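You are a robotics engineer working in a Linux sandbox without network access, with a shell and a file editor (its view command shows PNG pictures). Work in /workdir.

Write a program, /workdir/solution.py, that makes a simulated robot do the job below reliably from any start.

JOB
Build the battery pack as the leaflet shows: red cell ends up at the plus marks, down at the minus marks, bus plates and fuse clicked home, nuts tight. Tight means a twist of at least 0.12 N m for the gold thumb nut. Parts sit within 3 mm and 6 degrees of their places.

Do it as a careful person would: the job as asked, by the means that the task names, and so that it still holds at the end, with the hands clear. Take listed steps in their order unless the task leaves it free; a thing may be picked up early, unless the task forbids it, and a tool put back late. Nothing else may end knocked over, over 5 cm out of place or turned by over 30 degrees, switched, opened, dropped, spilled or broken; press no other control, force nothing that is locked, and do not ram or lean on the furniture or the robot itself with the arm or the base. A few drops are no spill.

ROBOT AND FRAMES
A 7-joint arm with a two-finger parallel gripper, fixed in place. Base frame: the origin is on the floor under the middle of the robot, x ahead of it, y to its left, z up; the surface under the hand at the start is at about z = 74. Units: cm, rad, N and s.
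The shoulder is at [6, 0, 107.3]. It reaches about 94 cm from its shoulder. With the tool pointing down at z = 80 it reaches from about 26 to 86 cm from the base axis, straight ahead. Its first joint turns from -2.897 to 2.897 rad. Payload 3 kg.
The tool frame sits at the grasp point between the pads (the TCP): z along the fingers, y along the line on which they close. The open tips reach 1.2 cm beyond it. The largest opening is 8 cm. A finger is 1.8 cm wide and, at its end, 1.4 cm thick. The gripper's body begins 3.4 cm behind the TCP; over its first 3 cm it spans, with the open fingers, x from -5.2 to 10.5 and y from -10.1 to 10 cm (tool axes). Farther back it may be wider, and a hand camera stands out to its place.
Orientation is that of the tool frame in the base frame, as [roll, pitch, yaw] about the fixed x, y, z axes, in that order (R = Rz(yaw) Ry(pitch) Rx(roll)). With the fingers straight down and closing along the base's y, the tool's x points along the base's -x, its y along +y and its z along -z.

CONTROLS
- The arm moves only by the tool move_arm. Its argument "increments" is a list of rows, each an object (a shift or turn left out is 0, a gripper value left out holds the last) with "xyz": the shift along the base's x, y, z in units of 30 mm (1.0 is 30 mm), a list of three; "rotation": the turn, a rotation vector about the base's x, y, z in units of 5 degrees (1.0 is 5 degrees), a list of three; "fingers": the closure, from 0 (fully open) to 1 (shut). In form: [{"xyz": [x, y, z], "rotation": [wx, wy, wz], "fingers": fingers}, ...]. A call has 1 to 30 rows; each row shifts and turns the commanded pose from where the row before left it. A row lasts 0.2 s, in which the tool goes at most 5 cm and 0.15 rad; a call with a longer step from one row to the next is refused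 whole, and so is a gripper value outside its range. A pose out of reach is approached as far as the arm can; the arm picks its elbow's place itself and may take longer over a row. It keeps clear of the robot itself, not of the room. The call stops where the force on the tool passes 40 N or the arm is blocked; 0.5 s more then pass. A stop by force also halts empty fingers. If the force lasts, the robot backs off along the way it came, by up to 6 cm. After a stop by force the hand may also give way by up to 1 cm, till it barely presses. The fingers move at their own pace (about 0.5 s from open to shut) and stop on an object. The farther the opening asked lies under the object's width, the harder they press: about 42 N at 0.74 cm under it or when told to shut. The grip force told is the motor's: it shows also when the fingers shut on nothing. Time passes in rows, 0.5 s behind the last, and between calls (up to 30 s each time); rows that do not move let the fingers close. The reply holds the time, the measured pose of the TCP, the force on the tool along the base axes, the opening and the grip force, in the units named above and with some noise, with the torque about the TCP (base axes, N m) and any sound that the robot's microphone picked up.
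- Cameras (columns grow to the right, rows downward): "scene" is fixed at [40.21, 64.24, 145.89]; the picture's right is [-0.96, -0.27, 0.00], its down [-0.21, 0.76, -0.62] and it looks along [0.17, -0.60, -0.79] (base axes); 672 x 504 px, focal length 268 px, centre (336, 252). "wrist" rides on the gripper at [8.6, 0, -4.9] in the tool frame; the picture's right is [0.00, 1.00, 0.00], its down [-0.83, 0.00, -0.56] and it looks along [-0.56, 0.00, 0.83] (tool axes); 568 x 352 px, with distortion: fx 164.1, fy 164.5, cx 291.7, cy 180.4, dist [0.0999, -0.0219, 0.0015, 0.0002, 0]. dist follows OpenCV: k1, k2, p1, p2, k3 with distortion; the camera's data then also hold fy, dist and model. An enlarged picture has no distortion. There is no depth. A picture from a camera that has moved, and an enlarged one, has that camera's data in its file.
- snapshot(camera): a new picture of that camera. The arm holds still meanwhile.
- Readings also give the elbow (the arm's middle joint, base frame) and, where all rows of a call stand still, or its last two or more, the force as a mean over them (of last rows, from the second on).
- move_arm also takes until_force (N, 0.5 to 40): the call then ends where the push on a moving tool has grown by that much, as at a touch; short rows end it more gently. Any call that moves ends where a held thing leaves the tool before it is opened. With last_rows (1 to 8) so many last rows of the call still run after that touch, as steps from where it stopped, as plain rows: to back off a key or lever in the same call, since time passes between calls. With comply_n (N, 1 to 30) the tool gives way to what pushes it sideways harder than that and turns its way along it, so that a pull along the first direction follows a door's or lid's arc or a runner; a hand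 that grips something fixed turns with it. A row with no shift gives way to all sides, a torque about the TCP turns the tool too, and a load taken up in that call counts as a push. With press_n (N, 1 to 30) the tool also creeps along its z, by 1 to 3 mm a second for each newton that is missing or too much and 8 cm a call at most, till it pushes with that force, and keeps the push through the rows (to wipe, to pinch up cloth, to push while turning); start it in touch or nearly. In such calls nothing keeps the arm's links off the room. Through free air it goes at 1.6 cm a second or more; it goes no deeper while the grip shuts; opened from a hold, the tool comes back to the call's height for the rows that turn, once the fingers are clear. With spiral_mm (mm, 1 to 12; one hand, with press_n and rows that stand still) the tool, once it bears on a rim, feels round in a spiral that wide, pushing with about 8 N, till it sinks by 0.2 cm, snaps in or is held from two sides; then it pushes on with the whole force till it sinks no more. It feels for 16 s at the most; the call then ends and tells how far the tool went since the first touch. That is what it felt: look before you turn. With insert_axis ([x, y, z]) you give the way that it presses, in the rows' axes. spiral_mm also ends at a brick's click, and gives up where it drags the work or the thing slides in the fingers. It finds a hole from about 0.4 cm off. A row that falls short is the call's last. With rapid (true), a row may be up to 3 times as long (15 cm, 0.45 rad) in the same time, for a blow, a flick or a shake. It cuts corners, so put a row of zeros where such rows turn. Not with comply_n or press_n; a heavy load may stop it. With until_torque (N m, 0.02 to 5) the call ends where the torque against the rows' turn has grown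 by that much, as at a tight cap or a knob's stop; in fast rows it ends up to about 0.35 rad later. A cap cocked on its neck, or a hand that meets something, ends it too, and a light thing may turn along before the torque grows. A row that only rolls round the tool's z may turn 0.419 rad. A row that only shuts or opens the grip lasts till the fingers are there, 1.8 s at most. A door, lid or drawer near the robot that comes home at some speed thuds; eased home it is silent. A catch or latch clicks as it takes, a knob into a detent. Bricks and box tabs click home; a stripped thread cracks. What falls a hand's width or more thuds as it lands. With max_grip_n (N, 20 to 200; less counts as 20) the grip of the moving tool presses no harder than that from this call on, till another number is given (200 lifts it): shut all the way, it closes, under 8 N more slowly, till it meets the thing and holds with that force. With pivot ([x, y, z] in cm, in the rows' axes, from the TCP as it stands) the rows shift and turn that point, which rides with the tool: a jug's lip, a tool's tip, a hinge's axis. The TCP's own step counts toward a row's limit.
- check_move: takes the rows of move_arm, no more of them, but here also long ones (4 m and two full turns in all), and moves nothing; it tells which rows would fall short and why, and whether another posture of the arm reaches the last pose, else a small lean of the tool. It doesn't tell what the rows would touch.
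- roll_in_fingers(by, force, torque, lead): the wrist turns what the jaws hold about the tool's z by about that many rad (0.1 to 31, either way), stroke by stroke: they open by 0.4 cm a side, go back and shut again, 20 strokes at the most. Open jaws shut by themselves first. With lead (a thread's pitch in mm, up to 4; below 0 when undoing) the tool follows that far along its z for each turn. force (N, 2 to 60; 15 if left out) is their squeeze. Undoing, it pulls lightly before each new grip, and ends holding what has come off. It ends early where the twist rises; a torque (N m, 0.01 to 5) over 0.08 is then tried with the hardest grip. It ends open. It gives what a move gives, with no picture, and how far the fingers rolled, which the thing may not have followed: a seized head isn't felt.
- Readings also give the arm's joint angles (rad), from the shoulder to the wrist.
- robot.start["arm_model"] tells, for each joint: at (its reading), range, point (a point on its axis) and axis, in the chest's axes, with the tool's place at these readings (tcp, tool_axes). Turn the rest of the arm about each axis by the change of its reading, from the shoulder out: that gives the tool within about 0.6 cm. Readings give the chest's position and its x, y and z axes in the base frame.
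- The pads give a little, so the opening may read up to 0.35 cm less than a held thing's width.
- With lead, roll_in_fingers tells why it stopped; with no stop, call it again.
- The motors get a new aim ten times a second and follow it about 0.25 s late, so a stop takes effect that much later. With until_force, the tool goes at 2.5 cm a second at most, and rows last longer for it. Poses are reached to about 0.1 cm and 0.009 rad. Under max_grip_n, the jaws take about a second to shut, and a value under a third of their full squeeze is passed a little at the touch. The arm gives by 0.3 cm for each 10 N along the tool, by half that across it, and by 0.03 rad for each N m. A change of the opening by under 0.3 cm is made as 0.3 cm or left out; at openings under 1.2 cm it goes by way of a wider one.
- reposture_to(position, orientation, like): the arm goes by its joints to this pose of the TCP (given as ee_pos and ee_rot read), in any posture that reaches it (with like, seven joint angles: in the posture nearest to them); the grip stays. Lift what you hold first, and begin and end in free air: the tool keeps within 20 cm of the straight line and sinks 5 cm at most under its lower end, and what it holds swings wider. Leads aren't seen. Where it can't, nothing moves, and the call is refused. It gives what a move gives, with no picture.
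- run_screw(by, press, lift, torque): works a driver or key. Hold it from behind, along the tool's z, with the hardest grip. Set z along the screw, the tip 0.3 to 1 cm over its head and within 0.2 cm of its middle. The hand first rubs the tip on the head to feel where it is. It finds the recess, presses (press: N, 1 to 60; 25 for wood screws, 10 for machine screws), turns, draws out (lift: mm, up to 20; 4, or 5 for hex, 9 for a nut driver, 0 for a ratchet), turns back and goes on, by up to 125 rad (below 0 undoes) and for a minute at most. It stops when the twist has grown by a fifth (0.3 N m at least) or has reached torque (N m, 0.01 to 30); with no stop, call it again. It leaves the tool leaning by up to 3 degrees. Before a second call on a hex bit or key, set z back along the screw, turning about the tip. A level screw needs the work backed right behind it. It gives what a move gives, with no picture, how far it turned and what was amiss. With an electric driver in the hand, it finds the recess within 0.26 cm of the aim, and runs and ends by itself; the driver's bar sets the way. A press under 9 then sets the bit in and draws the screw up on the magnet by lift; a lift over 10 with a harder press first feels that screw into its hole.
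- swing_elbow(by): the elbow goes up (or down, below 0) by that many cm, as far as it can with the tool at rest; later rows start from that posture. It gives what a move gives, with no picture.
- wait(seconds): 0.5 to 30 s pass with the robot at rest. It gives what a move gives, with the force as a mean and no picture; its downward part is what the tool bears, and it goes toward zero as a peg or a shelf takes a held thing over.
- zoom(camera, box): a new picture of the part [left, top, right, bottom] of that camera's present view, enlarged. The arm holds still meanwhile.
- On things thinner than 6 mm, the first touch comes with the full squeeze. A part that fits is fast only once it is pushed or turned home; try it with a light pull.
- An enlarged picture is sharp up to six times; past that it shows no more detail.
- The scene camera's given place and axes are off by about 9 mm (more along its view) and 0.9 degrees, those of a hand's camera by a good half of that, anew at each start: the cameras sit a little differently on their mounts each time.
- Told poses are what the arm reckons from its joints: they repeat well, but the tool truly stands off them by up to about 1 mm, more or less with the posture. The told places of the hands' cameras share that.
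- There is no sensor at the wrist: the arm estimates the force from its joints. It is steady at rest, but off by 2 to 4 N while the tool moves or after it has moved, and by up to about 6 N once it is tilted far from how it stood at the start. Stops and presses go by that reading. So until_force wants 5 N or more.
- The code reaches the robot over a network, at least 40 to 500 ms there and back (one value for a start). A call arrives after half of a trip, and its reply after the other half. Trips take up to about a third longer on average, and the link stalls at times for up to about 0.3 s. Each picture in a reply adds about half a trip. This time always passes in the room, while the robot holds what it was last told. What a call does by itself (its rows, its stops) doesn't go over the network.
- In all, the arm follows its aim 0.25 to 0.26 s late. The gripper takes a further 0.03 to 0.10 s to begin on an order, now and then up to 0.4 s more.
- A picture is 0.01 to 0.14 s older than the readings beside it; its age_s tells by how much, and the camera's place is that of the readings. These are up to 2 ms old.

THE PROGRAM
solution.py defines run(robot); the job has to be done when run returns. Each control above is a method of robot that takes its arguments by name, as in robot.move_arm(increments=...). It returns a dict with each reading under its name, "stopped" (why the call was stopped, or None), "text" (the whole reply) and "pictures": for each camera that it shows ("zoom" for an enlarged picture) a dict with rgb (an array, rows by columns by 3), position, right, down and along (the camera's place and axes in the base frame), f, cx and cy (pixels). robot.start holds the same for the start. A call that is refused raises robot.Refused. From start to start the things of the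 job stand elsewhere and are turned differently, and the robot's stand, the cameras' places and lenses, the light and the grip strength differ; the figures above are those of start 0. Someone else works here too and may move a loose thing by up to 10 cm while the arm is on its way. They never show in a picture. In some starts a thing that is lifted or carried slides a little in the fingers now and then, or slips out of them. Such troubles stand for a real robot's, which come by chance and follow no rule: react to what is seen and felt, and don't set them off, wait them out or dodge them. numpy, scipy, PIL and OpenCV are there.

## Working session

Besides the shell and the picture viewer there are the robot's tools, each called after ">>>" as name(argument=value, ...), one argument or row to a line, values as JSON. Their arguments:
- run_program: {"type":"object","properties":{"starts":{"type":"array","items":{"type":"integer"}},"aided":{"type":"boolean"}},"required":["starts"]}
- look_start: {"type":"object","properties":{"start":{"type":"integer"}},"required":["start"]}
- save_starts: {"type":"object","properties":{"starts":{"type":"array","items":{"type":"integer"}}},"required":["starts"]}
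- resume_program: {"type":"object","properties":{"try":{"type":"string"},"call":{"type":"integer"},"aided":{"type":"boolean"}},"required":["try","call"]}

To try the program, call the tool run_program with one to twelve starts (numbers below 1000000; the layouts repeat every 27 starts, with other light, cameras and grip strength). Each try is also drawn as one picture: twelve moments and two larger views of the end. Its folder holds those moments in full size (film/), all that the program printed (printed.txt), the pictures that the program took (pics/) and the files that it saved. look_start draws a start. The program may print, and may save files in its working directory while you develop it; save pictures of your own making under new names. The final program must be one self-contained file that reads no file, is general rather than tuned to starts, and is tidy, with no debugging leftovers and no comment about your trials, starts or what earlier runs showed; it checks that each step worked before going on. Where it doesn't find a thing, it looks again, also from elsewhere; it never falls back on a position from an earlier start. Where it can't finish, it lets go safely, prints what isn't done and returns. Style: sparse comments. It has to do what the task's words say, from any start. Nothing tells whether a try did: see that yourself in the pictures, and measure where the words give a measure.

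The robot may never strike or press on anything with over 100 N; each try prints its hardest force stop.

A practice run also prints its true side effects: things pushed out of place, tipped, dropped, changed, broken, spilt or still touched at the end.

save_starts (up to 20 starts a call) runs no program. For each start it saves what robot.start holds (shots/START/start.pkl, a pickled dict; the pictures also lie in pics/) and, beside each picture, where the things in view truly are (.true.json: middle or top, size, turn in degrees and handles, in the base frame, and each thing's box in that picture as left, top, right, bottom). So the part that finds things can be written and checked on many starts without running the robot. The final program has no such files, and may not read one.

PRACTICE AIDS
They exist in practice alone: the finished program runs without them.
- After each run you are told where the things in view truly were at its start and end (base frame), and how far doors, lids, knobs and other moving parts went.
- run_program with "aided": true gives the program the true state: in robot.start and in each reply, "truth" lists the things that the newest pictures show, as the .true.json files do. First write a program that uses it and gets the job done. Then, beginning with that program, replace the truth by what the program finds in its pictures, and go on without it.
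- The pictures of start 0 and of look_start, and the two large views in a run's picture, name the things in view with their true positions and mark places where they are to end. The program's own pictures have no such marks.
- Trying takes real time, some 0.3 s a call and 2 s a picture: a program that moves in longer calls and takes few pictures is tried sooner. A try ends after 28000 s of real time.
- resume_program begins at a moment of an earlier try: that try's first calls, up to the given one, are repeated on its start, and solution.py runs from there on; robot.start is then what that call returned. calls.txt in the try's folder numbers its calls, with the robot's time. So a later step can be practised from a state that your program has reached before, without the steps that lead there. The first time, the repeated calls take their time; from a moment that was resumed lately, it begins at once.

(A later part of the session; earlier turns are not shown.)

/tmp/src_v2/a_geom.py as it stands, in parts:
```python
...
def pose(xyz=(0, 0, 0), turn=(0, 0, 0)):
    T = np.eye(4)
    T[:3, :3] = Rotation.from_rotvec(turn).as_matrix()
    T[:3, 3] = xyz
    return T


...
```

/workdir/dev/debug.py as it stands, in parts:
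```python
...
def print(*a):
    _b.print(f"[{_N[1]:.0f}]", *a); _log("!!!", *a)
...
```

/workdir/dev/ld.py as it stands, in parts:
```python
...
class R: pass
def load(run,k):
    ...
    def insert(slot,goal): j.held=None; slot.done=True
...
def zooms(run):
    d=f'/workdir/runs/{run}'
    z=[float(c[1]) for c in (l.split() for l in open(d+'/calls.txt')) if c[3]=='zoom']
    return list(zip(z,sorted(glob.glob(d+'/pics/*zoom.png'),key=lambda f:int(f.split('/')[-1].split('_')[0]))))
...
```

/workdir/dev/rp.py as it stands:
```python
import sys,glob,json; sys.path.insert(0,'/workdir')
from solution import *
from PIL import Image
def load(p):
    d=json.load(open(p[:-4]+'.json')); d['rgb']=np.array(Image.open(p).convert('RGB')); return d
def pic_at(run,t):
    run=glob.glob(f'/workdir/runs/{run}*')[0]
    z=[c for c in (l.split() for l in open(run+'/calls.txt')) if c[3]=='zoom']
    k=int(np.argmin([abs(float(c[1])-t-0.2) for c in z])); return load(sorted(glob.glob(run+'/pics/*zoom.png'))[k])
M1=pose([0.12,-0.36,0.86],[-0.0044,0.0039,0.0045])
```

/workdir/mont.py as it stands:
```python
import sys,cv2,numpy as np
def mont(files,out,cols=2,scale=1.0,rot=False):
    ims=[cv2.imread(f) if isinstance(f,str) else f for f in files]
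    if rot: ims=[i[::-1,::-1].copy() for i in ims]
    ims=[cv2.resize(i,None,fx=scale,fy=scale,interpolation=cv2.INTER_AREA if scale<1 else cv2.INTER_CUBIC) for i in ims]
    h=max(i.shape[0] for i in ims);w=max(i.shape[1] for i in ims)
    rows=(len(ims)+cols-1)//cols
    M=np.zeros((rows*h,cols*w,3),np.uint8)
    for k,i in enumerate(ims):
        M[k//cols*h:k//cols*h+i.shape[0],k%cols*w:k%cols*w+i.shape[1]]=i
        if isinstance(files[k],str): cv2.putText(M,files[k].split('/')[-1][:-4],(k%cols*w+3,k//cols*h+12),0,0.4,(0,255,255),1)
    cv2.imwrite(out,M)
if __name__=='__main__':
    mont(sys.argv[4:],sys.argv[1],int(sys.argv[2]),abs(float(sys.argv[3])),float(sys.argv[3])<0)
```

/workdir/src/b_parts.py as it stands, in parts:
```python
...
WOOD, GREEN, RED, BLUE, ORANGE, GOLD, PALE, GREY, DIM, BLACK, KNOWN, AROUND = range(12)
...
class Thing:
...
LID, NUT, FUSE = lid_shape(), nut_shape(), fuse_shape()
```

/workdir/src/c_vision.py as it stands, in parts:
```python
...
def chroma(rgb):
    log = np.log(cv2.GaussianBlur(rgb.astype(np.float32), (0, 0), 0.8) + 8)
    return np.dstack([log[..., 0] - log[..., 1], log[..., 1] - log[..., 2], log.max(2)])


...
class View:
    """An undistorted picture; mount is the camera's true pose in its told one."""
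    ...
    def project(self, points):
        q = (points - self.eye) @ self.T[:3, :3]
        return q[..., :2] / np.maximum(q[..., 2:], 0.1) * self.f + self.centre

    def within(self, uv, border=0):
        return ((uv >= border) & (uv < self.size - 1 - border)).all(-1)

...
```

```bash
cd /workdir; grep -n "slot 12" -A400 runs/032_start26/log.txt | cut -c1-230 | head -150
```

```text
145:[808] slot 12 nut 1 [0.7, 0.4, 0.4, 1.9, -0.2, 0.8, 0.4] t 807.9
146-[815] relook d076 nut [49.22, 48.25, 74.05] yaw 1.6 tilt 0.0 d [-0.01, 0.1, 0.0] sup 0.92 col 1.24
147-[815] plan cost 0.2/0.9 w 1.64 open 2.9 [49.2, 48.2, 75.4] turn 72 lean -0 -> [33.7, 59.5, 85.4] turn 24 lean -0
148-[819] near d077 nut [49.2, 48.27, 74.05] yaw 1.6 tilt 0.0 d [-0.02, 0.02, 0.0] sup 0.97 col 1.00
149-[823] held d078 d [0.01, 0.1, -0.09] [-0.0, 0.9, 0.0] sup 0.93
150-[828] held d079 d [-0.0, -0.03, 0.04] [0.0, -0.1, 0.0] sup 0.89
151-   [835] z 85.41 w 1.64 F [-1.6, 1.3, 2.2] ['touch']
152-[835] in 0.5
153-   [894] z 85.17 w 2.67 F [-0.1, -0.5, 0.2] ['fingers rolled: 18.326', 'strokes: 7']
154-   [960] z 84.87 w 2.57 F [1.0, 2.3, 3.3] ['fingers rolled: 18.85', 'strokes: 7']
155-   [1019] z 84.81 w 2.56 F [-0.1, 2.5, 2.1] ['fingers rolled: 4.66', 'strokes: 7', 'stopped: the twist at the wrist rose to the torque asked for']
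156-[1019] tight -0.01
157-[1028] pack d [0.09, -0.0, 0.0] -0.36 sup 0.87
158-[1028] part d080 [-0.02, -0.01, 0.08] sup 0.95 tilt 2.3 True
159-[1028] slot 13 nut 2 [0.8, 0.4, 0.3, 1.9, -0.2, 0.8, 0.4] t 1028.4
160-[1034] relook d081 nut [42.78, 24.34, 74.05] yaw 0.0 tilt 0.0 d [0.01, 0.09, 0.0] sup 0.89 col 1.06
161-[1034] plan cost 0.4/1.3 w 1.64 open 2.9 [42.8, 24.3, 75.6] turn 42 lean 10 -> [42.5, 50.8, 85.6] turn 36 lean 10
162-[1040] near d082 nut [42.81, 24.37, 74.05] yaw 0.0 tilt 0.0 d [0.03, 0.03, 0.0] sup 0.90 col 1.00
163-[1044] held d083 d [0.04, 0.08, -0.08] [-0.0, 1.5, -0.0] sup 0.97
164-[1049] held d084 d [0.01, 0.0, -0.04] [0.0, 0.2, 0.0] sup 1.00
165-   [1057] z 85.52 w 1.56 F [2.1, 2.5, 3.5] ['touch']
166-[1057] in 0.54
167-   [1125] z 85.36 w 2.57 F [0.1, 1.2, 1.9] ['fingers rolled: 17.802', 'strokes: 7']
168-   [1192] z 85.17 w 2.57 F [0.5, 1.9, 1.0] ['fingers rolled: 18.85', 'strokes: 7']
169-   [1223] z 85.15 w 2.56 F [-0.6, 1.9, 1.1] ['fingers rolled: 2.496', 'strokes: 4', 'stopped: the twist at the wrist rose to the torque asked for']
170-[1223] tight 0.33
171-[1230] pack d [-0.03, -0.09, 0.0] -0.16 sup 0.89
172-[1230] part d085 [-0.02, 0.0, 0.07] sup 0.95 tilt 2.3 True
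173-[1230] slot 14 fuse [0.9, 0.4, 0.1, 1.9, -0.1, 0.8, 0.3] t 1230.0
174-[1282] survey d086 holder [38.05, 55.08, 74.05] yaw -45.0 tilt 0.0 mount [-0.11, 0.51, 0.31] ['jig', 'tray', 'fuse stand', 'leaflet'] []
175-!!! fuse: no fuse in sight
176-[1328] survey d087 holder [38.05, 55.08, 74.05] yaw -45.0 tilt 0.0 mount [-0.11, 0.51, 0.31] ['jig', 'tray', 'fuse stand', 'leaflet'] []
177-[1386] survey d088 holder [38.05, 55.08, 74.05] yaw -45.0 tilt 0.0 mount [-0.11, 0.51, 0.31] ['jig', 'tray', 'fuse stand', 'leaflet'] []
178-!!! fuse: no fuse in sight
179-[1448] survey d089 holder [38.05, 55.08, 74.05] yaw -45.0 tilt 0.0 mount [-0.11, 0.51, 0.31] ['jig', 'tray', 'fuse stand', 'leaflet'] ['fuse[26.9, 40.0, 74.5]t90']
180-[1456] relook d090 fuse [26.74, 40.34, 74.49] yaw -45.7 tilt 90.0 d [0.1, 0.07, 0.0] sup 0.80 col 0.88
181-[1456] plan cost 3.5/7.4 w 2.86 open 4.2 [27.9, 39.1, 75.8] turn -106 lean 52 -> [36.4, 54.9, 86.6] turn -16 lean -38
182-[1462] near d091 fuse [26.78, 40.25, 74.49] yaw -44.3 tilt 90.0 d [0.05, -0.09, 0.0] sup 0.71 col 1.00
183-[1467] held d092 d [0.04, -0.06, -0.12] [0.0, -3.4, -0.0] sup 0.93
184-[1473] held d093 d [-0.03, 0.1, -0.04] [0.3, -0.0, -0.2] sup 0.87
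185-   [1483] z 87.15 w 2.83 F [1.4, 0.6, 0.9] ['touch']
186-[1483] in 0.57
187-   [1489] z 86.03 w 2.83 F [-2.9, -3.6, 26.7] ['heard: snap']
188-[1489] pressed -0.55
189-[1498] pack d [-0.05, 0.09, 0.0] -0.97 sup 0.45
190-[1498] part d094 [-0.02, 0.14, 0.44] sup 0.88 tilt 2.3 True
191-   [1512] z 88.61 w 0.0 F [0.1, 1.6, 6.1] ['touch']
192-[1512] pressed home 0.41
193-[1516] pack d [-0.07, 0.02, 0.0] -1.47 sup 0.45
194-[1516] part d095 [-0.03, 0.16, 0.41] sup 0.94 tilt 2.5 True
195-   [1530] z 88.65 w 0.0 F [0.6, 4.1, 5.0] ['touch']
196-[1530] pressed home 0.45
197-[1534] pack d [-0.09, 0.0, 0.0] -1.47 sup 0.48
198-[1534] part d096 [-0.07, 0.19, 0.39] sup 0.87 tilt 2.0 True
199-   [1548] z 88.64 w 0.0 F [-0.9, 4.3, 3.5] ['stopped in row 20: the force on the tool passed its limit at 41 N (the readings are from after the stop); the commanded pose is now the measured one']
200-[1548] pressed home 0.44
201-[1553] pack d [0.13, 0.1, 0.0] -0.56 sup 0.45
202-[1553] part d097 [0.11, -0.02, 0.49] sup 1.00 tilt 2.2 True
203-!!! fuse: it does not go home
204-[1556] pack d [0.11, 0.07, 0.0] -1.13 sup 0.48
205-[1556] part d098 [0.12, -0.01, 0.51] sup 0.98 tilt 2.2 True
206-   [1570] z 88.61 w 0.0 F [0.2, 1.9, 6.0] ['touch']
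207-[1570] pressed home 0.41
208-[1574] pack d [0.07, 0.08, 0.0] -0.87 sup 0.45
209-[1574] part d099 [0.06, 0.02, 0.49] sup 0.94 tilt 2.8 True
210-   [1588] z 88.64 w 0.0 F [1.7, 1.0, 6.0] ['touch']
211-[1588] pressed home 0.44
212-[1593] pack d [0.05, 0.04, 0.0] -1.11 sup 0.46
213-[1593] part d100 [0.03, 0.04, 0.47] sup 0.94 tilt 2.7 True
214-   [1607] z 88.64 w 0.04 F [2.1, -0.9, 6.2] ['stopped in row 19: the force on the tool passed its limit at 41 N (the readings are from after the stop); the commanded pose is now the measured one']
215-[1607] pressed home 0.44
216-[1611] pack d [-0.0, 0.03, 0.0] -1.18 sup 0.48
217-[1611] part d101 [0.01, 0.12, 0.41] sup 0.94 tilt 2.3 True
218-!!! fuse: it does not go home
219-[1615] pack d [0.04, 0.08, 0.0] -0.48 sup 0.46
220-[1615] part d102 [0.01, 0.04, 0.45] sup 0.97 tilt 3.5 True
221-   [1628] z 88.62 w 0.0 F [2.1, 2.2, 3.4] ['touch']
222-[1628] pressed home 0.42
223-[1632] pack d [-0.02, 0.04, 0.0] -1.2 sup 0.47
224-[1632] part d103 [0.0, 0.06, 0.5] sup 0.92 tilt 3.6 True
225-   [1646] z 88.62 w 0.0 F [1.4, 2.8, 5.0] ['touch']
226-[1646] pressed home 0.42
227-[1651] pack d [-0.04, 0.05, 0.0] -1.11 sup 0.46
228-[1651] part d104 [-0.02, 0.07, 0.5] sup 0.83 tilt 3.9 True
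229-   [1665] z 88.62 w 0.0 F [1.2, 2.6, 4.7] ['stopped in row 20: the force on the tool passed its limit at 43 N (the readings are from after the stop); the commanded pose is now the measured one']
230-[1665] pressed home 0.42
231-[1669] pack d [0.15, 0.06, 0.0] -1.11 sup 0.46
232-[1669] part d105 [0.17, -0.07, 0.52] sup 1.00 tilt 3.4 True
233-!!! fuse: it does not go home
234-[1673] pack d [0.06, 0.07, 0.0] -1.1 sup 0.32
235-[1673] part d106 [0.17, -0.07, 0.49] sup 0.98 tilt 2.4 True
236-   [1687] z 88.61 w 0.0 F [-0.3, 1.3, 5.7] ['touch']
237-[1687] pressed home 0.41
238-[1691] pack d [0.13, 0.05, 0.0] -1.11 sup 0.47
239-[1691] part d107 [0.14, -0.02, 0.47] sup 0.94 tilt 3.8 True
240-   [1705] z 88.62 w 0.0 F [-0.7, 2.5, 3.5] ['touch']
241-[1705] pressed home 0.42
242-[1710] pack d [0.1, 0.04, 0.0] -1.12 sup 0.46
243-[1710] part d108 [0.08, -0.02, 0.5] sup 0.98 tilt 3.4 True
244-   [1723] z 88.64 w 0.0 F [0.6, 0.4, 6.6] ['stopped in row 19: the force on the tool passed its limit at 41 N (the readings are from after the stop); the commanded pose is now the measured one']
245-[1723] pressed home 0.44
246-[1728] pack d [0.05, 0.06, 0.0] -1.13 sup 0.47
247-[1728] part d109 [0.04, -0.02, 0.56] sup 0.86 tilt 3.7 True
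248-!!! fuse: it does not go home
249-[1732] pack d [0.08, 0.04, 0.0] -1.14 sup 0.47
250-[1732] part d110 [0.07, 0.0, 0.51] sup 0.86 tilt 4.0 True
251-   [1745] z 88.61 w 0.0 F [-0.2, 0.1, 5.1] ['touch']
252-[1745] pressed home 0.41
253-[1749] pack d [0.01, 0.05, 0.0] -1.28 sup 0.44
254-[1749] part d111 [0.04, 0.12, 0.45] sup 0.86 tilt 2.4 True
255-   [1763] z 88.61 w 0.0 F [2.0, 2.0, 5.4] ['touch']
256-[1763] pressed home 0.41
257-[1768] pack d [-0.02, 0.07, 0.0] -0.67 sup 0.48
258-[1768] part d112 [-0.01, 0.06, 0.48] sup 0.94 tilt 4.0 True
259-   [1782] z 88.62 w 0.0 F [1.0, 4.3, 5.8] ['stopped in row 20: the force on the tool passed its limit at 41 N (the readings are from after the stop); the commanded pose is now the measured one']
260-[1782] pressed home 0.42
261-[1786] pack d [-0.04, 0.04, 0.0] -1.18 sup 0.46
262-[1786] part d113 [-0.02, 0.09, 0.48] sup 0.97 tilt 4.1 True
263-!!! fuse: it does not go home
264-[1790] pack d [-0.06, 0.03, 0.0] -1.15 sup 0.48
265-[1790] part d114 [-0.03, 0.08, 0.5] sup 0.87 tilt 4.1 True
266-   [1803] z 88.58 w 0.0 F [-1.1, -1.6, 6.8] ['touch']
267-[1803] pressed home 0.38
268-[1807] pack d [-0.08, 0.03, 0.0] -1.35 sup 0.48
269-[1807] part d115 [-0.05, 0.16, 0.46] sup 0.95 tilt 2.9 True
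270-   [1821] z 88.61 w 0.0 F [-1.1, 0.8, 4.6] ['touch']
271-[1821] pressed home 0.41
272-[1825] pack d [-0.14, 0.02, 0.0] -1.12 sup 0.47
273-[1825] part d116 [0.28, -0.01, 0.29] sup 0.59 tilt 2.6 True
274-[1830] pack d [-0.09, 0.09, 0.0] -0.22 sup 0.58
275-[1830] part d117 [-0.07, -0.02, 0.42] sup 0.98 tilt 3.5 True
276-   [1846] z 88.62 w 0.0 F [0.4, 2.3, 6.4] ['stopped in row 19: the force on the tool passed its limit at 42 N (the readings are from after the stop); the commanded pose is now the measured one']
277-[1846] pressed home 0.42
278-[1850] pack d [0.04, -0.0, 0.0] -0.14 sup 0.45
279-[1850] part d118 [-0.04, -0.02, 0.46] sup 0.97 tilt 2.5 True
280-!!! fuse: it does not go home
281-[1854] pack d [0.05, 0.05, 0.0] 0.07 sup 0.45
282-[1854] part d119 [0.01, -0.03, 0.46] sup 0.98 tilt 3.4 True
283-   [1867] z 88.62 w 0.0 F [1.0, 1.4, 6.0] ['touch']
284-[1867] pressed home 0.42
285-[1872] pack d [-0.01, 0.03, 0.0] -0.23 sup 0.45
286-[1872] part d120 [-0.05, 0.08, 0.43] sup 0.94 tilt 2.4 True
287-   [1886] z 88.62 w 0.0 F [1.3, 2.0, 5.4] ['touch']
288-[1886] pressed home 0.42
289-[1891] pack d [-0.02, 0.03, 0.0] -0.24 sup 0.46
290-[1891] part d121 [-0.08, 0.0, 0.51] sup 0.90 tilt 3.7 True
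291-   [1904] z 88.62 w 0.0 F [2.2, 1.0, 5.3] ['stopped in row 20: the force on the tool passed its limit at 41 N (the readings are from after the stop); the commanded pose is now the measured one']
292-[1904] pressed home 0.42
293-[1909] pack d [0.15, 0.05, 0.0] -0.37 sup 0.40
294-[1909] part d122 [0.14, -0.18, 0.52] sup 0.98 tilt 3.1 True
```

View /workdir/runs/032_start26/film.png

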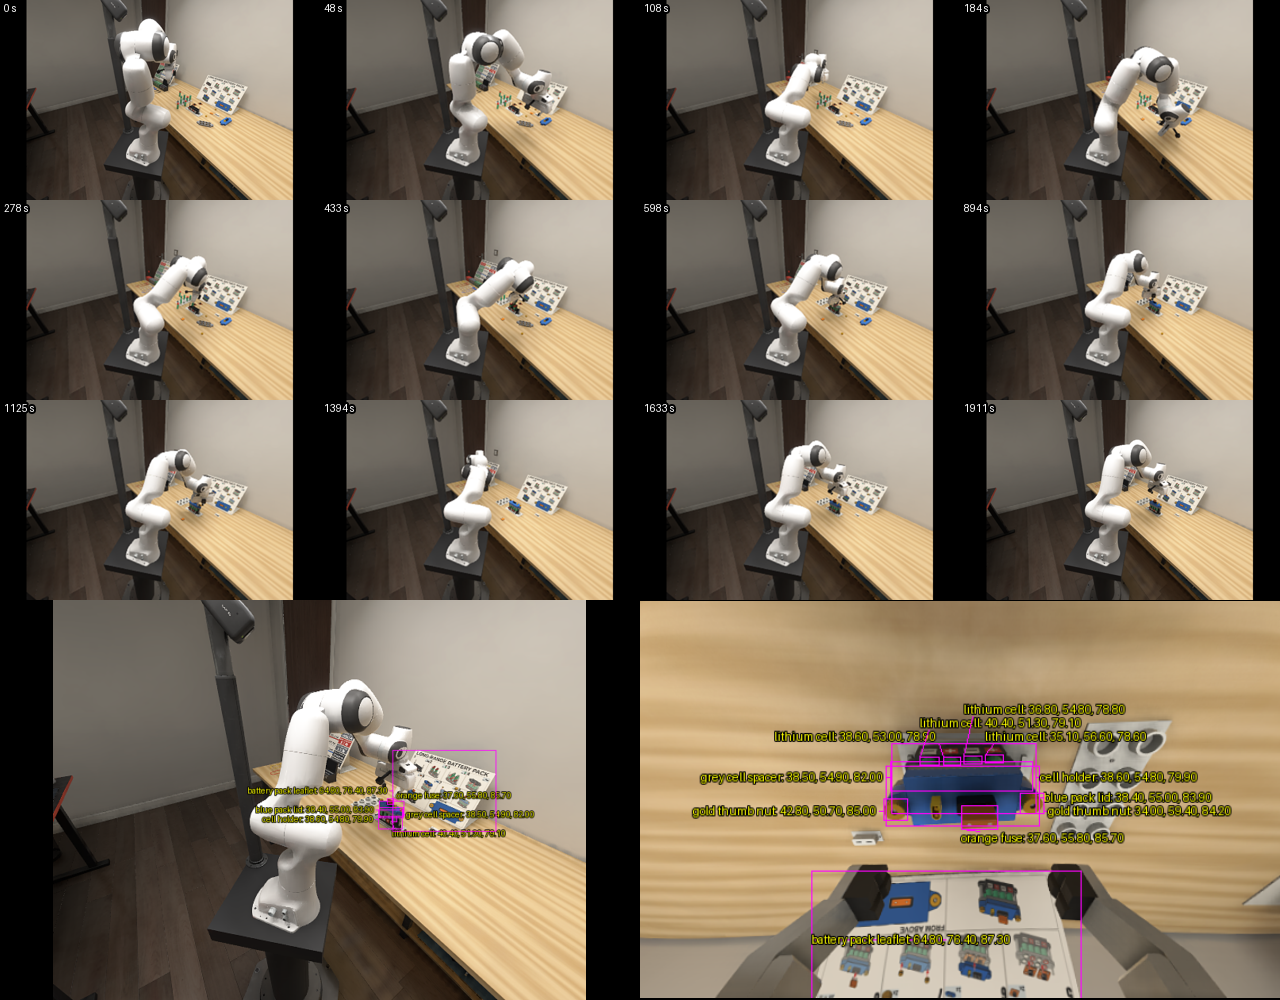

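```bash
cd /workdir; awk '$2>1466 && $2<1500' runs/032_start26/calls.txt | cut -c1-260; ls runs/032_start26 | head -5; python3 mont.py /tmp/m.png 3 0.8 runs/032_start26/d085* runs/032_start26/d093* runs/032_start26/d094* runs/032_start26/d097* runs/032_start26/d117* runs/032_start26/d092*; cat /tmp/z.py
```

```text
886 1466.6 s move_arm
887 1466.6 s zoom
888 1467.1 s check_move
889 1473.4 s move_arm
890 1473.5 s zoom
891 1474.6 s move_arm
892 1476.3 s move_arm
893 1477.1 s move_arm
894 1477.8 s move_arm
895 1478.6 s move_arm
896 1479.4 s move_arm
897 1480.4 s move_arm
898 1481.2 s move_arm
899 1483.4 s move_arm
900 1489.1 s move_arm
901 1489.9 s move_arm
902 1492.1 s move_arm
903 1493.9 s move_arm
904 1495.0 s move_arm
905 1495.1 s check_move
906 1498.5 s move_arm
907 1498.5 s zoom
908 1498.8 s check_move
calls.txt
d001_survey.jpg
d002_relook.jpg
d003_near.jpg
d004_held.jpg
import sys; sys.path.insert(0,'/workdir/dev')
from ld import *
import json
Z=zooms(sys.argv[1]); a,b=float(sys.argv[2]),float(sys.argv[3])
for t,f in Z:
    if a<t<b:
        p=loadpic(f); S._b.print(t,f.split('/')[-1],round(p['f']),np.round(p['position'],1))
```

View /tmp/m.png

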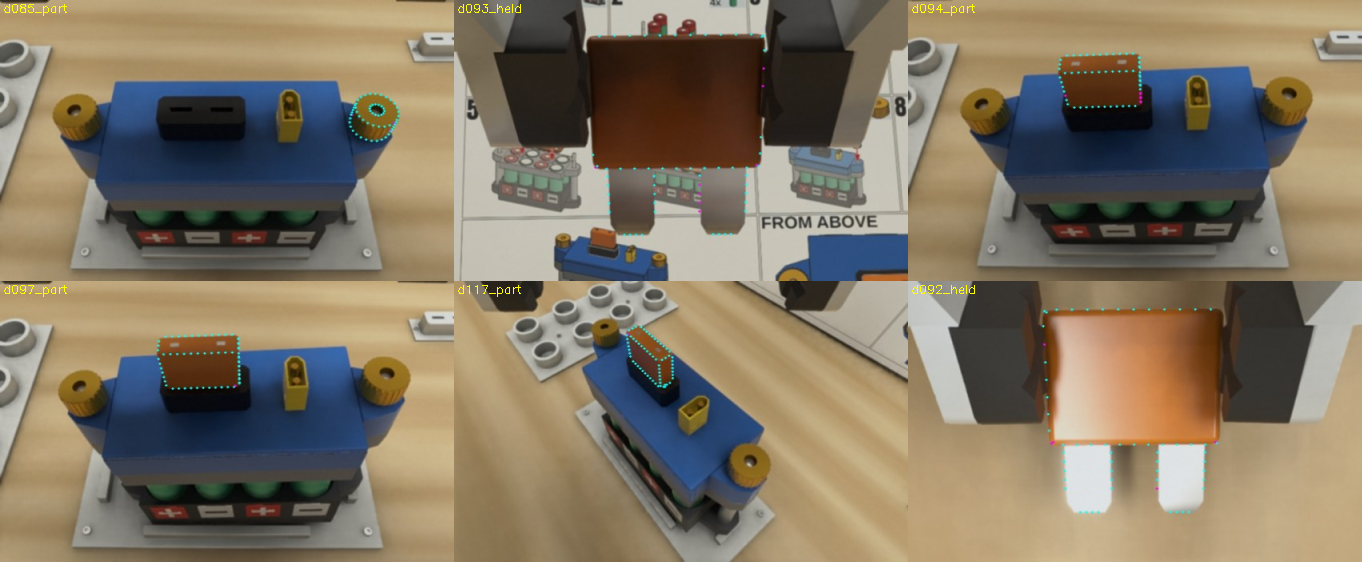

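```bash
cd /workdir; cp solution.py /tmp/sol_dev.py; cat > solution.py <<'E'
import numpy as np, cv2
def show(tag,s): print(tag,s['t'],s['ee_pos'],s['ee_rot'],'w',s['gripper_width'],'g',s['grasp_force'],'F',s['force'],s['torque'],s['stopped'])
def run(robot):
    s=robot.start; show('start',s)
    def pic(n):
        p=robot.snapshot(camera='wrist')['pictures']['wrist']; cv2.imwrite(f'w{n}.png',p['rgb'][:,:,::-1])
    pic(0)
    show('rise',robot.move_arm(increments=[{'xyz':[0,0,0.05/3]}])); pic(1)
    show('open',robot.move_arm(increments=[{'fingers':1-3.56/8}])); pic(2)
    for k in range(6):
        show('up',robot.move_arm(increments=[{'xyz':[0,0,0.5/3]}])); pic(3+k)
E
```

```text
(no output)
```

>>> resume_program(
  try="032_start26",
  call=900,
)

```text
start 26: the program ran to its end; ended at 1497 s after 17 calls; force stops 1, the hardest at 40 N; side effects: none; picture: runs/033_start26/film.png
truly, at the start (base frame, cm): lithium cell middle [21.6, 56.4, 77.5], turned -170.0 degrees; lithium cell middle [29.3, 63.0, 77.5], turned -123.0 degrees; lithium cell middle [24.6, 72.0, 77.9], turned 135.0 degrees; lithium cell middle [24.6, 65.2, 77.9], turned 135.0 degrees; lithium cell middle [22.7, 83.9, 77.5], turned -90.0 degrees; lithium cell middle [31.4, 72.0, 77.9], turned 135.0 degrees; lithium cell middle [28.0, 75.4, 77.9], turned 135.0 degrees; lithium cell middle [34.8, 75.4, 77.9], turned 135.0 degrees; grey cell spacer middle [46.7, 36.9, 75.0], turned 172.0 degrees; blue pack lid middle [65.8, 43.7, 75.7], turned -136.0 degrees; copper bus plate middle [46.2, 71.0, 74.6], turned -62.0 degrees; copper bus plate middle [39.8, 67.9, 74.6], turned -58.0 degrees; gold thumb nut middle [49.3, 48.2, 74.6], turned -157.0 degrees; gold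 thumb nut middle [60.7, 61.6, 74.6], turned -166.0 degrees; orange fuse middle [55.7, 54.9, 74.4], turned -27.0 degrees; cell holder middle [38.2, 55.2, 79.4], turned -45.0 degrees
truly, at the end (base frame, cm): lithium cell middle [34.6, 56.9, 78.4], turned 147.0 degrees; lithium cell middle [38.2, 53.4, 78.4], turned -122.0 degrees; lithium cell middle [40.0, 51.6, 78.4], turned 166.0 degrees; lithium cell middle [36.4, 55.1, 78.4], turned 164.0 degrees; grey cell spacer middle [38.2, 55.1, 81.6], turned -45.0 degrees; blue pack lid middle [38.2, 55.1, 83.5], turned -45.0 degrees; gold thumb nut middle [33.8, 59.5, 84.1], turned 126.0 degrees; gold thumb nut middle [42.6, 50.7, 84.1], turned -96.0 degrees; orange fuse middle [37.4, 55.8, 85.3], turned 135.0 degrees; cell holder middle [38.2, 55.1, 79.4], turned -45.0 degrees; battery pack leaflet middle [64.8, 76.4, 87.3], turned -42.0 degrees
start 1489.1 [36.57, 55.04, 86.03] [3.129, 0.63, -2.362] w 2.83 g 29.8 F [-2.9, -3.6, 26.7] [-0.12, -0.21, -0.19] None
rise 1490.0 [36.58, 55.04, 86.03] [3.129, 0.63, -2.362] w 2.83 g 30.0 F [-3.1, -3.3, 26.4] [-0.1, -0.24, -0.22] None
open 1492.0 [36.58, 55.03, 86.06] [3.131, 0.63, -2.362] w 3.54 g 0.0 F [0.9, 1.3, 1.8] [-0.26, 0.08, -0.16] None
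up 1492.8 [36.58, 54.97, 85.76] [-3.141, 0.615, -2.356] w 3.56 g 0.9 F [1.3, 1.7, 11.1] [-0.58, -0.26, -0.3] None
up 1493.7 [36.6, 54.97, 85.67] [-3.141, 0.609, -2.356] w 3.56 g 1.1 F [0.1, 3.5, 0.8] [-0.3, -0.01, -0.28] None
up 1494.5 [36.54, 55.03, 85.91] [3.129, 0.604, -2.362] w 3.58 g 1.4 F [-0.2, 5.0, -9.2] [-0.1, 0.31, -0.3] None
up 1495.3 [36.6, 54.96, 86.69] [3.134, 0.607, -2.36] w 3.54 g 0.2 F [1.5, 3.1, -0.4] [-0.34, 0.13, -0.24] None
up 1496.2 [36.58, 54.96, 87.16] [3.135, 0.607, -2.358] w 3.54 g 0.1 F [0.0, 2.7, -1.9] [-0.29, -0.01, -0.28] None
up 1497.0 [36.63, 54.93, 87.63] [3.136, 0.608, -2.357] w 3.54 g 0.0 F [1.2, 0.7, -2.0] [-0.24, 0.1, -0.04] None
```

```bash
cd /workdir; cp /tmp/sol_dev.py solution.py; for f in runs/0{18,19,2,3}*/log.txt; do grep -B1 -E "^\[[0-9]+\] pressed -?[0-9]" $f | grep -v '^--' | paste - - | sed "s|^|$(basename $(dirname $f)) |"; done | sed -E 's/ +/ /g' | awk '{print}' | cut -c1-170 > /tmp/pr.txt; wc -l /tmp/pr.txt; grep -vc touch /tmp/pr.txt; grep -v touch /tmp/pr.txt | head -30; echo; grep "w 2\.\|w 0\.8" /tmp/pr.txt | tail -25
```

```text
71 /tmp/pr.txt
5
019_start36 [1658] in -0.29	[1662] pressed -1.49
021_start37 [1078] z 85.96 w 2.83 F [-2.7, 4.5, 26.3] ['heard: snap']	[1078] pressed -0.66
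022_start64 [1263] z 85.8 w 2.84 F [0.2, -2.1, 25.3] ['heard: snap']	[1263] pressed -0.89
032_start26 [642] z 83.35 w 1.44 F [0.6, -0.4, 3.8] ['heard: snap', 'stopped in row 17: the force on the tool passed its limit at 40 N (the readings are from after the st
032_start26 [1489] z 86.03 w 2.83 F [-2.9, -3.6, 26.7] ['heard: snap']	[1489] pressed -0.55

018_start40 [1100] z 86.7 w 2.81 F [0.9, 3.6, 1.7] ['heard: snap', 'touch']	[1100] pressed -0.02
020_start37 [1296] z 86.62 w 2.83 F [1.9, 1.7, 5.0] ['heard: snap', 'touch']	[1296] pressed -0.02
021_start37 [1078] z 85.96 w 2.83 F [-2.7, 4.5, 26.3] ['heard: snap']	[1078] pressed -0.66
022_start64 [1263] z 85.8 w 2.84 F [0.2, -2.1, 25.3] ['heard: snap']	[1263] pressed -0.89
029_start18 [1117] z 86.81 w 2.86 F [1.5, -0.8, 1.4] ['heard: snap', 'touch']	[1117] pressed -0.01
032_start26 [1489] z 86.03 w 2.83 F [-2.9, -3.6, 26.7] ['heard: snap']	[1489] pressed -0.55
032_start53 [1395] z 86.62 w 2.82 F [-1.9, 0.1, 1.2] ['heard: snap', 'touch']	[1395] pressed -0.04
```

```bash
cd /workdir; for f in runs/0{15,16,17,18,19,2,3}*/log.txt; do awk -v r=$(basename $(dirname $f)) '/ slot /{s=$3} /^\[[0-9]+\] in /{i=$3} s==14 && /^\[[0-9]+\] pressed/{print r, "in", i, "|", prev, "|", $0} {prev=$0}' $f; done | sed -E 's/ +/ /g' | cut -c1-190 | grep -v 032_start26
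```

```text
015_start1 in 0.62 | [1240] z 88.15 w 0.0 F [-2.1, 4.1, 14.5] ['heard: snap'] | [1240] pressed home -0.02
015_start4 in 0.66 | [1179] z 88.18 w 0.0 F [-1.1, -2.8, 15.7] ['heard: snap'] | [1179] pressed home 0.0
016_start0 in 0.65 | [1608] z 88.15 w 0.0 F [-3.4, 2.5, 18.9] ['heard: snap'] | [1608] pressed home -0.04
016_start5 in 0.52 | [1294] z 88.14 w 0.0 F [-1.6, -2.5, 22.7] ['heard: snap'] | [1294] pressed home -0.04
016_start9 in 0.65 | [1276] z 88.17 w 0.0 F [-2.6, -2.9, 20.3] ['heard: snap'] | [1276] pressed home -0.03
017_start10 in 0.64 | [1228] z 86.59 w 2.82 F [0.3, 0.1, 14.6] ['heard: snap'] | [1228] pressed 0.07
017_start13 in 0.73 | [2244] z 86.62 w 2.84 F [-3.8, -4.1, 13.9] ['heard: snap'] | [2244] pressed 0.05
017_start29 in 0.64 | [1273] z 88.19 w 0.0 F [-4.1, -1.6, 22.8] ['heard: snap'] | [1273] pressed home -0.02
017_start30 in 0.68 | [1178] z 88.14 w 0.0 F [-2.2, -2.7, 17.7] ['heard: snap'] | [1178] pressed home -0.02
017_start6 in 0.66 | [1866] in 0.66 | [1869] pressed 0.43
017_start6 in 0.66 | [1886] z 88.18 w 0.0 F [0.3, -1.0, 11.1] ['heard: snap'] | [1886] pressed home -0.03
017_start8 in 0.49 | [1626] z 88.12 w 0.0 F [-4.1, -1.4, 18.3] ['heard: snap'] | [1626] pressed home -0.03
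018_start11 in 0.52 | [1105] z 88.18 w 0.04 F [-1.7, -1.9, 6.4] ['heard: snap', 'stopped in row 17: the force on the tool passed its limit at 45 N (the readings are from after the stop); the
018_start12 in 0.38 | [1317] z 88.14 w 0.03 F [-2.8, -1.0, 7.4] ['heard: snap', 'stopped in row 18: the force on the tool passed its limit at 40 N (the readings are from after the stop); the
018_start40 in 0.55 | [1100] z 86.7 w 2.81 F [0.9, 3.6, 1.7] ['heard: snap', 'touch'] | [1100] pressed -0.02
018_start7 in 0.63 | [1084] z 88.17 w 0.01 F [-1.0, 1.0, 4.6] ['heard: snap', 'stopped in row 16: the force on the tool passed its limit at 42 N (the readings are from after the stop); the c
019_start33 in 0.51 | [1262] z 88.18 w 0.0 F [-1.7, 0.2, 3.2] ['heard: snap', 'touch'] | [1262] pressed home -0.03
019_start35 in 0.66 | [1607] z 88.17 w 0.0 F [-1.5, 1.8, 4.6] ['heard: snap', 'touch'] | [1607] pressed home -0.06
019_start36 in -0.29 | [1658] in -0.29 | [1662] pressed -1.49
019_start62 in 0.4 | [1456] z 88.26 w 0.0 F [-1.4, -0.8, 5.1] ['heard: snap', 'touch'] | [1456] pressed home 0.02
020_start28 in 0.79 | [1231] z 88.15 w 0.0 F [-0.1, 1.2, 2.9] ['heard: snap', 'touch'] | [1231] pressed home 0.0
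020_start31 in 0.64 | [1115] z 88.14 w 0.0 F [0.4, -2.6, 4.0] ['heard: snap', 'touch'] | [1115] pressed home -0.02
020_start32 in 0.51 | [1120] z 88.18 w 0.0 F [0.7, -0.9, 4.3] ['heard: snap', 'touch'] | [1120] pressed home -0.03
020_start34 in 0.47 | [1044] z 88.16 w 0.0 F [0.9, 0.1, 4.2] ['heard: snap', 'touch'] | [1044] pressed home -0.04
020_start36 in 0.66 | [1485] z 88.17 w 0.0 F [0.8, -0.4, 5.8] ['heard: snap', 'touch'] | [1485] pressed home 0.0
020_start37 in 0.57 | [1296] z 86.62 w 2.83 F [1.9, 1.7, 5.0] ['heard: snap', 'touch'] | [1296] pressed -0.02
020_start38 in 0.51 | [1258] z 88.14 w 0.0 F [0.3, -1.5, 5.2] ['heard: snap', 'touch'] | [1258] pressed home -0.04
021_start37 in 0.66 | [1078] z 85.96 w 2.83 F [-2.7, 4.5, 26.3] ['heard: snap'] | [1078] pressed -0.66
022_start39 in 0.63 | [1539] z 88.11 w 0.0 F [-2.1, -1.4, 1.6] ['heard: snap', 'touch'] | [1539] pressed home -0.01
022_start54 in 0.61 | [1174] z 88.15 w 0.0 F [-1.4, -0.3, 4.1] ['heard: snap', 'touch'] | [1174] pressed home -0.01
022_start55 in 0.61 | [1106] z 88.1 w 0.0 F [-4.5, 2.5, 2.4] ['heard: snap', 'touch'] | [1106] pressed home -0.05
022_start57 in 0.65 | [1144] z 88.15 w 0.0 F [-0.7, -2.2, 6.1] ['heard: snap', 'touch'] | [1144] pressed home -0.03
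022_start64 in 0.47 | [1263] z 85.8 w 2.84 F [0.2, -2.1, 25.3] ['heard: snap'] | [1263] pressed -0.89
022_start65 in 0.65 | [1412] z 88.17 w 0.0 F [0.3, 0.6, 1.6] ['heard: snap', 'touch'] | [1412] pressed home -0.03
025_start54 in 0.49 | [1746] z 88.14 w 0.0 F [0.3, -0.2, 3.9] ['heard: snap', 'touch'] | [1746] pressed home -0.02
029_start18 in 0.74 | [1117] z 86.81 w 2.86 F [1.5, -0.8, 1.4] ['heard: snap', 'touch'] | [1117] pressed -0.01
031_start21 in 0.78 | [1372] z 88.2 w 0.0 F [1.3, -2.2, 1.8] ['heard: snap', 'touch'] | [1372] pressed home 0.0
031_start24 in 0.66 | [1186] z 88.15 w 0.0 F [-1.6, -2.1, 5.9] ['heard: snap', 'touch'] | [1186] pressed home -0.03
032_start48 in 0.66 | [1205] z 88.19 w 0.0 F [0.8, -0.2, 4.2] ['heard: snap', 'touch'] | [1205] pressed home -0.01
032_start51 in 0.5 | [1282] z 88.17 w 0.0 F [-2.6, -0.1, 5.3] ['heard: snap', 'touch'] | [1282] pressed home -0.03
032_start53 in 0.51 | [1395] z 86.62 w 2.82 F [-1.9, 0.1, 1.2] ['heard: snap', 'touch'] | [1395] pressed -0.04
```

```bash
cd /workdir; grep -n "survey" runs/032_start26/log.txt | cut -c1-420; grep -n -A12 "fuse" runs/032_start26/log.txt | head -24 | cut -c1-200; python3 - <<'E'
import cv2
im=cv2.imread('/workdir/runs/032_start26/d087_survey.jpg'); print(im.shape)
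cv2.imwrite('/tmp/m.png',cv2.resize(im,None,fx=0.65,fy=0.65,interpolation=cv2.INTER_AREA))
E
```

```text
3:[78] survey d001 holder [38.09, 55.14, 74.05] yaw -44.9 tilt 0.0 mount [-0.11, 0.51, 0.31] ['jig', 'leaflet', 'tray', 'fuse stand'] ['cell[29.2, 63.0, 77.6]t0', 'cell[22.6, 83.9, 77.6]t0', 'cell[21.5, 56.4, 77.6]t0', 'cell[24.5, 65.2, 78.0]t179', 'cell[34.7, 75.3, 78.0]t180', 'cell[24.5, 72.0, 78.0]t180', 'cell[31.3, 72.0, 78.0]t0', 'cell[27.9, 75.4, 78.0]t180', 'lid[65.7, 43.7, 75.7]t0', 'bus plate[39.6, 67.9, 74.
17:[220] survey d011 holder [38.09, 55.14, 74.05] yaw -44.9 tilt 0.0 mount [-0.11, 0.51, 0.31] ['jig', 'tray', 'fuse stand', 'leaflet'] ['cell[29.2, 63.0, 77.6]t0', 'cell[22.6, 83.9, 77.6]t0', 'cell[24.5, 65.2, 78.0]t180', 'cell[21.5, 56.4, 77.6]t0', 'cell[34.7, 75.3, 77.9]t179', 'cell[24.5, 72.0, 78.0]t180', 'cell[31.3, 72.0, 78.0]t0', 'cell[27.9, 75.3, 78.0]t180', 'lid[65.7, 43.7, 75.7]t0', 'bus plate[39.6, 67.9, 7
123:[710] survey d065 holder [38.07, 55.22, 74.05] yaw -44.4 tilt 0.0 mount [-0.11, 0.51, 0.31] ['jig', 'tray', 'fuse stand', 'leaflet'] ['lid[65.7, 43.6, 75.7]t0', 'bus plate[50.2, 65.8, 74.6]t0', 'nut[49.2, 48.1, 74.6]t0', 'nut[42.8, 24.3, 74.6]t0']
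174:[1282] survey d086 holder [38.05, 55.08, 74.05] yaw -45.0 tilt 0.0 mount [-0.11, 0.51, 0.31] ['jig', 'tray', 'fuse stand', 'leaflet'] []
176:[1328] survey d087 holder [38.05, 55.08, 74.05] yaw -45.0 tilt 0.0 mount [-0.11, 0.51, 0.31] ['jig', 'tray', 'fuse stand', 'leaflet'] []
177:[1386] survey d088 holder [38.05, 55.08, 74.05] yaw -45.0 tilt 0.0 mount [-0.11, 0.51, 0.31] ['jig', 'tray', 'fuse stand', 'leaflet'] []
179:[1448] survey d089 holder [38.05, 55.08, 74.05] yaw -45.0 tilt 0.0 mount [-0.11, 0.51, 0.31] ['jig', 'tray', 'fuse stand', 'leaflet'] ['fuse[26.9, 40.0, 74.5]t90']
3:[78] survey d001 holder [38.09, 55.14, 74.05] yaw -44.9 tilt 0.0 mount [-0.11, 0.51, 0.31] ['jig', 'leaflet', 'tray', 'fuse stand'] ['cell[29.2, 63.0, 77.6]t0', 'cell[22.6, 83.9, 77.6]t0', 'cell[21.
4:[118] relook d002 fuse [55.82, 55.19, 74.49] yaw -115.8 tilt 90.0 d [0.06, -0.02, 0.0] sup 0.87 col 1.16
5-[118] plan cost 5.4/10.7 w 2.86 open 3.2 [55.1, 53.7, 75.7] turn 17 lean -10 -> [28.1, 38.9, 75.7] turn 75 lean -10
6:[128] near d003 fuse [55.84, 55.35, 74.49] yaw -116.4 tilt 90.0 d [0.02, 0.16, 0.0] sup 0.74 col 1.00
7-[132] held d004 d [0.04, 0.06, -0.1] [-0.0, 2.7, -0.0] sup 1.00
8-[139] held d005 d [-0.02, 0.02, -0.1] [0.0, 0.3, 0.0] sup 0.83
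9-   [143] z 75.68 w 2.81 F [0.4, -0.2, 1.9] ['touch']
10:[147] near d006 fuse [26.59, 40.43, 74.49] yaw -45.8 tilt 90.0 d [-0.27, 0.29, 0.0] sup 0.67 col 0.00
11-[157] relook d007 nut [60.62, 61.65, 74.05] yaw -11.2 tilt 0.0 d [0.09, 0.09, 0.0] sup 0.89 col 1.28
12-[157] plan cost 1.3/4.4 w 1.64 open 2.9 [60.6, 61.7, 75.7] turn 12 lean -20 -> [42.8, 24.3, 75.7] turn 113 lean -20
13-[161] near d008 nut [60.64, 61.72, 74.05] yaw -11.2 tilt 0.0 d [0.02, 0.07, 0.0] sup 0.84 col 1.00
14-[166] held d009 d [-0.03, 0.08, -0.09] [-0.0, 0.2, 0.0] sup 0.83
15-[173] held d010 d [-0.01, 0.0, -0.03] [-0.0, 0.2, 0.0] sup 0.93
16-   [179] z 75.47 w 1.66 F [0.9, 1.4, 2.3] ['touch']
17:[220] survey d011 holder [38.09, 55.14, 74.05] yaw -44.9 tilt 0.0 mount [-0.11, 0.51, 0.31] ['jig', 'tray', 'fuse stand', 'leaflet'] ['cell[29.2, 63.0, 77.6]t0', 'cell[22.6, 83.9, 77.6]t0', 'cell[2
18-[220] slot 0 red-up cell at (-3.75, 1.25) [1.1, 1.0, 0.6, 0.9, -0.5, 1.3, 0.8] t 220.1
19-[256] relook d012 cell [29.21, 63.08, 77.55] yaw 0.0 tilt 0.0 d [-0.03, 0.06, 0.0] sup 0.89 col 0.81
20-[256] plan cost 0.3/1.2 w 2.08 open 3.4 [29.2, 63.1, 79.9] turn 50 lean 10 -> [36.3, 58.7, 80.8] turn -78 lean 10
21-[261] near d013 cell [29.24, 63.09, 77.55] yaw 0.0 tilt 0.0 d [0.04, 0.01, 0.0] sup 0.71 col 1.00
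22-[266] held d014 d [0.15, 0.06, -0.16] [-0.0, -0.2, 0.0] sup 0.96
23-[274] held d015 d [0.04, -0.12, 0.12] [-0.0, 0.7, -0.0] sup 0.88
24-   [282] z 80.83 w 2.05 F [1.7, 1.6, 3.9] ['touch']
25-[282] in 0.07
26-[291] pack d [-0.02, 0.01, 0.0] -0.04 sup 0.90
(1053, 2272, 3)
```

View /tmp/m.png

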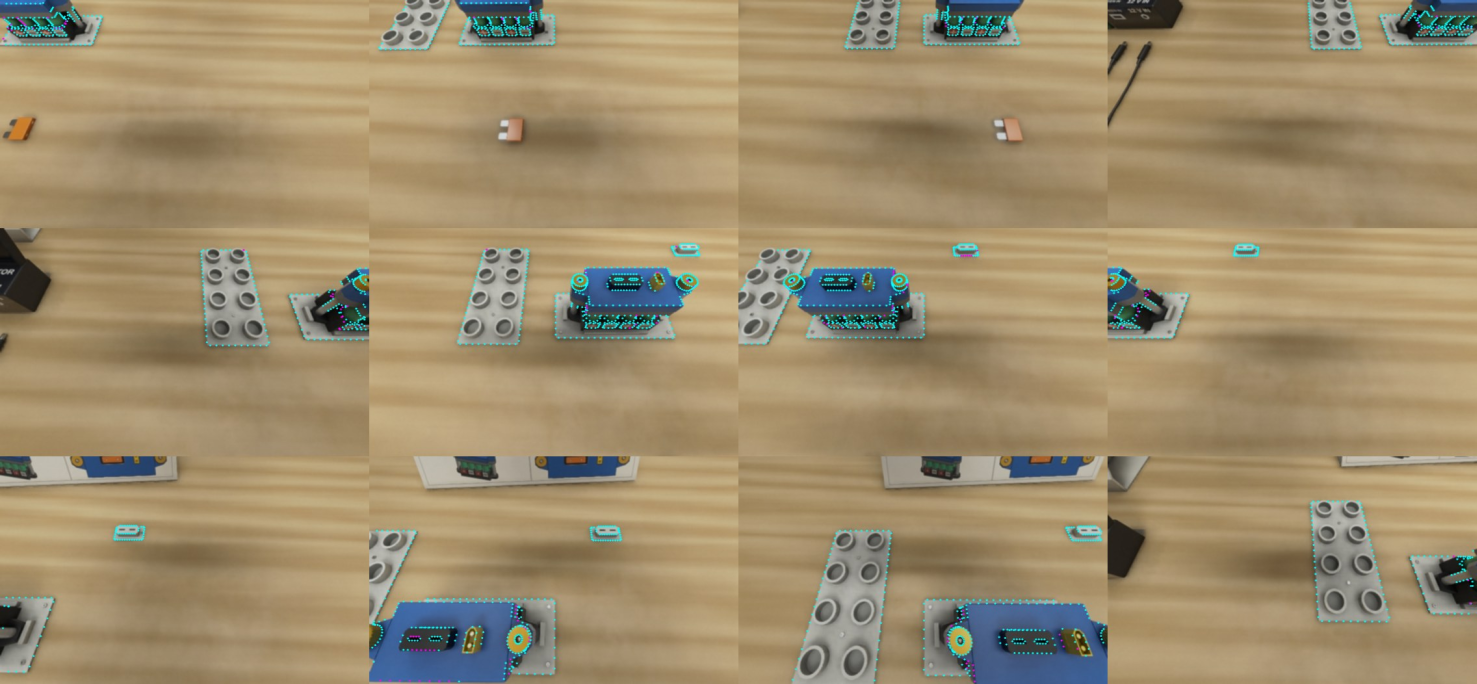

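```bash
cd /workdir/dev; cat ../src/b_parts.py | sed -n 1,175p | grep -n -i -A16 "^FUSE\|def fuse" | head -60; grep -n "WOOD" ../src/[ab]_*.py | head; cat > t_x.py <<'E'
import sys; sys.path.insert(0,'/workdir/dev')
from ld import *
print=S._b.print
j=load('032_start26',14)
Z=[f for tt,f in zooms('032_start26') if tt<1329][-12:]
th=Thing(FUSE,pose((26.74,40.34,74.05),(0,0,0))@FUSE.rests[-1])
names='WOOD RED GREEN BLUE BLACK GREY ORANGE GOLD PALE DIM KNOWN'.split()
names={getattr(S,n):n for n in names}
for f in Z[:4]:
    p=loadpic(f); v=View(p,j.wood,j.mount)
    uv=v.project(np.array([27.2,39.9,74.9]))
    if v.within(uv,12):
        u,w=uv.astype(int); c=chroma(p['rgb'])-j.wood
        ray=np.array([27.2,39.9,74.9])-v.eye
        print(f[-14:],uv.round(),'angle',np.degrees(np.arccos(-ray[2]/norm(ray))).round(),p['rgb'][w,u],c[w,u].round(2))
        for r in range(w-16,w+17,4): print(' '.join(names[x][:2] for x in v.label[r,u-16:u+28:3]))
E
python3 t_x.py
```

```text
158:def fuse_shape():
159-    solids = [prism(rect(0, 0, 1.44, 0.44), 0, 2.05)]
160-    edges = [loop(level(rect(0, 0, 1.425, 0.42), z), 0.25, 0.1) for z in (0, 2.05)]
161-    edges += [line((x, y, 0.1), (x, y, 1.95), 7) for x, y in rect(0, 0, 1.425, 0.42)]
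162-    for x in (-0.83, 0.83):
163-        solids.append(prism(rect(x, 0, 0.4, 0.02), -1.25, 0))
164-        edges += [line((x + s, 0, -0.1), (x + s, 0, -0.9), 5) for s in (-0.42, 0.42)]
165-        edges.append(line((x - 0.22, 0, -1.25), (x + 0.22, 0, -1.25), 4))
166-    body = np.array(list(product(np.linspace(-1.25, 1.25, 4), (-0.3, 0.3), (0.2, 1.0, 1.85))))
167-    blades = np.array(list(product((-0.95, -0.7, 0.7, 0.95), (0,), (-0.6, -1.0))))
168-    return Shape("fuse", solids, edges, [(ORANGE, body), (GREY, blades)],
169-                 rests=[shift(0, 0.4, 0.44) @ spin(x=PI / 2)], fold=2)
170-
171-
172-JIG = jig_shape()
173-HOLDER, TRAY, STAND = holder_shape(), tray_shape(), stand_shape()
174-CELL, SPACER, PLATE = cell_shape(), spacer_shape(), plate_shape()
../src/b_parts.py:5:WOOD, GREEN, RED, BLUE, ORANGE, GOLD, PALE, GREY, DIM, BLACK, KNOWN, AROUND = range(12)
../src/b_parts.py:73:              (WOOD, loop(level(rect(0, 0, 9.8, 4.6), 0), 3)[:, :3])]
s/780_zoom.png [539. 155.] angle 42.0 [205 127  44] [0.32 0.68 0.19]
WO OR OR OR OR OR OR OR OR OR OR PA WO WO WO
WO OR OR OR OR OR OR OR OR OR OR GR DI WO WO
OR OR OR OR OR OR OR OR OR OR WO WO WO WO WO
OR OR OR OR OR OR OR OR OR PA WO WO WO WO WO
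OR OR OR OR OR OR OR OR OR WO WO WO WO WO WO
OR OR OR OR OR OR OR OR WO DI WO WO WO WO WO
OR OR OR OR OR OR OR WO DI DI WO WO WO WO WO
OR OR OR OR OR OR OR WO WO WO WO WO WO WO WO
WO WO WO WO WO WO WO WO WO WO WO WO WO WO WO
s/783_zoom.png [347. 153.] angle 15.0 [194 155 131] [ 0.08 -0.13  0.14]
KN OR WO WO WO WO WO WO GR GR GR GR GR WO WO
WO PA WO WO WO WO GR GR GR GR GR GR GR WO WO
OR PA WO WO WO GR GR GR GR GR GR GR GR WO WO
OR PA WO WO WO GR GR GR WO WO WO WO WO WO WO
OR PA WO WO WO WO GR GR WO WO WO WO WO WO WO
OR PA WO WO WO WO WO GR GR GR GR GR WO WO WO
OR PA WO WO WO WO WO GR GR GR GR GR WO WO WO
OR PA PA WO WO WO WO GR GR GR GR GR WO WO WO
WO WO WO WO WO WO WO WO WO WO WO WO WO WO WO
s/786_zoom.png [149. 153.] angle 25.0 [196 156 128] [ 0.09 -0.1   0.15]
WO WO WO WO WO WO WO GR GR GR GR GR GR WO WO
WO WO WO WO WO WO WO WO GR GR GR GR GR WO WO
WO WO WO WO WO WO WO WO GR GR GR GR GR WO WO
WO WO WO WO WO WO WO WO WO GR GR GR WO WO WO
WO WO WO WO WO WO WO WO PA WO GR WO WO WO WO
WO WO WO WO WO WO WO WO WO GR GR GR GR GR WO
WO WO WO WO WO WO WO WO WO GR GR GR GR GR GR
WO WO PA PA WO WO WO WO WO GR GR GR GR GR GR
WO WO WO PA PA PA PA PA PA WO WO WO WO WO WO
```

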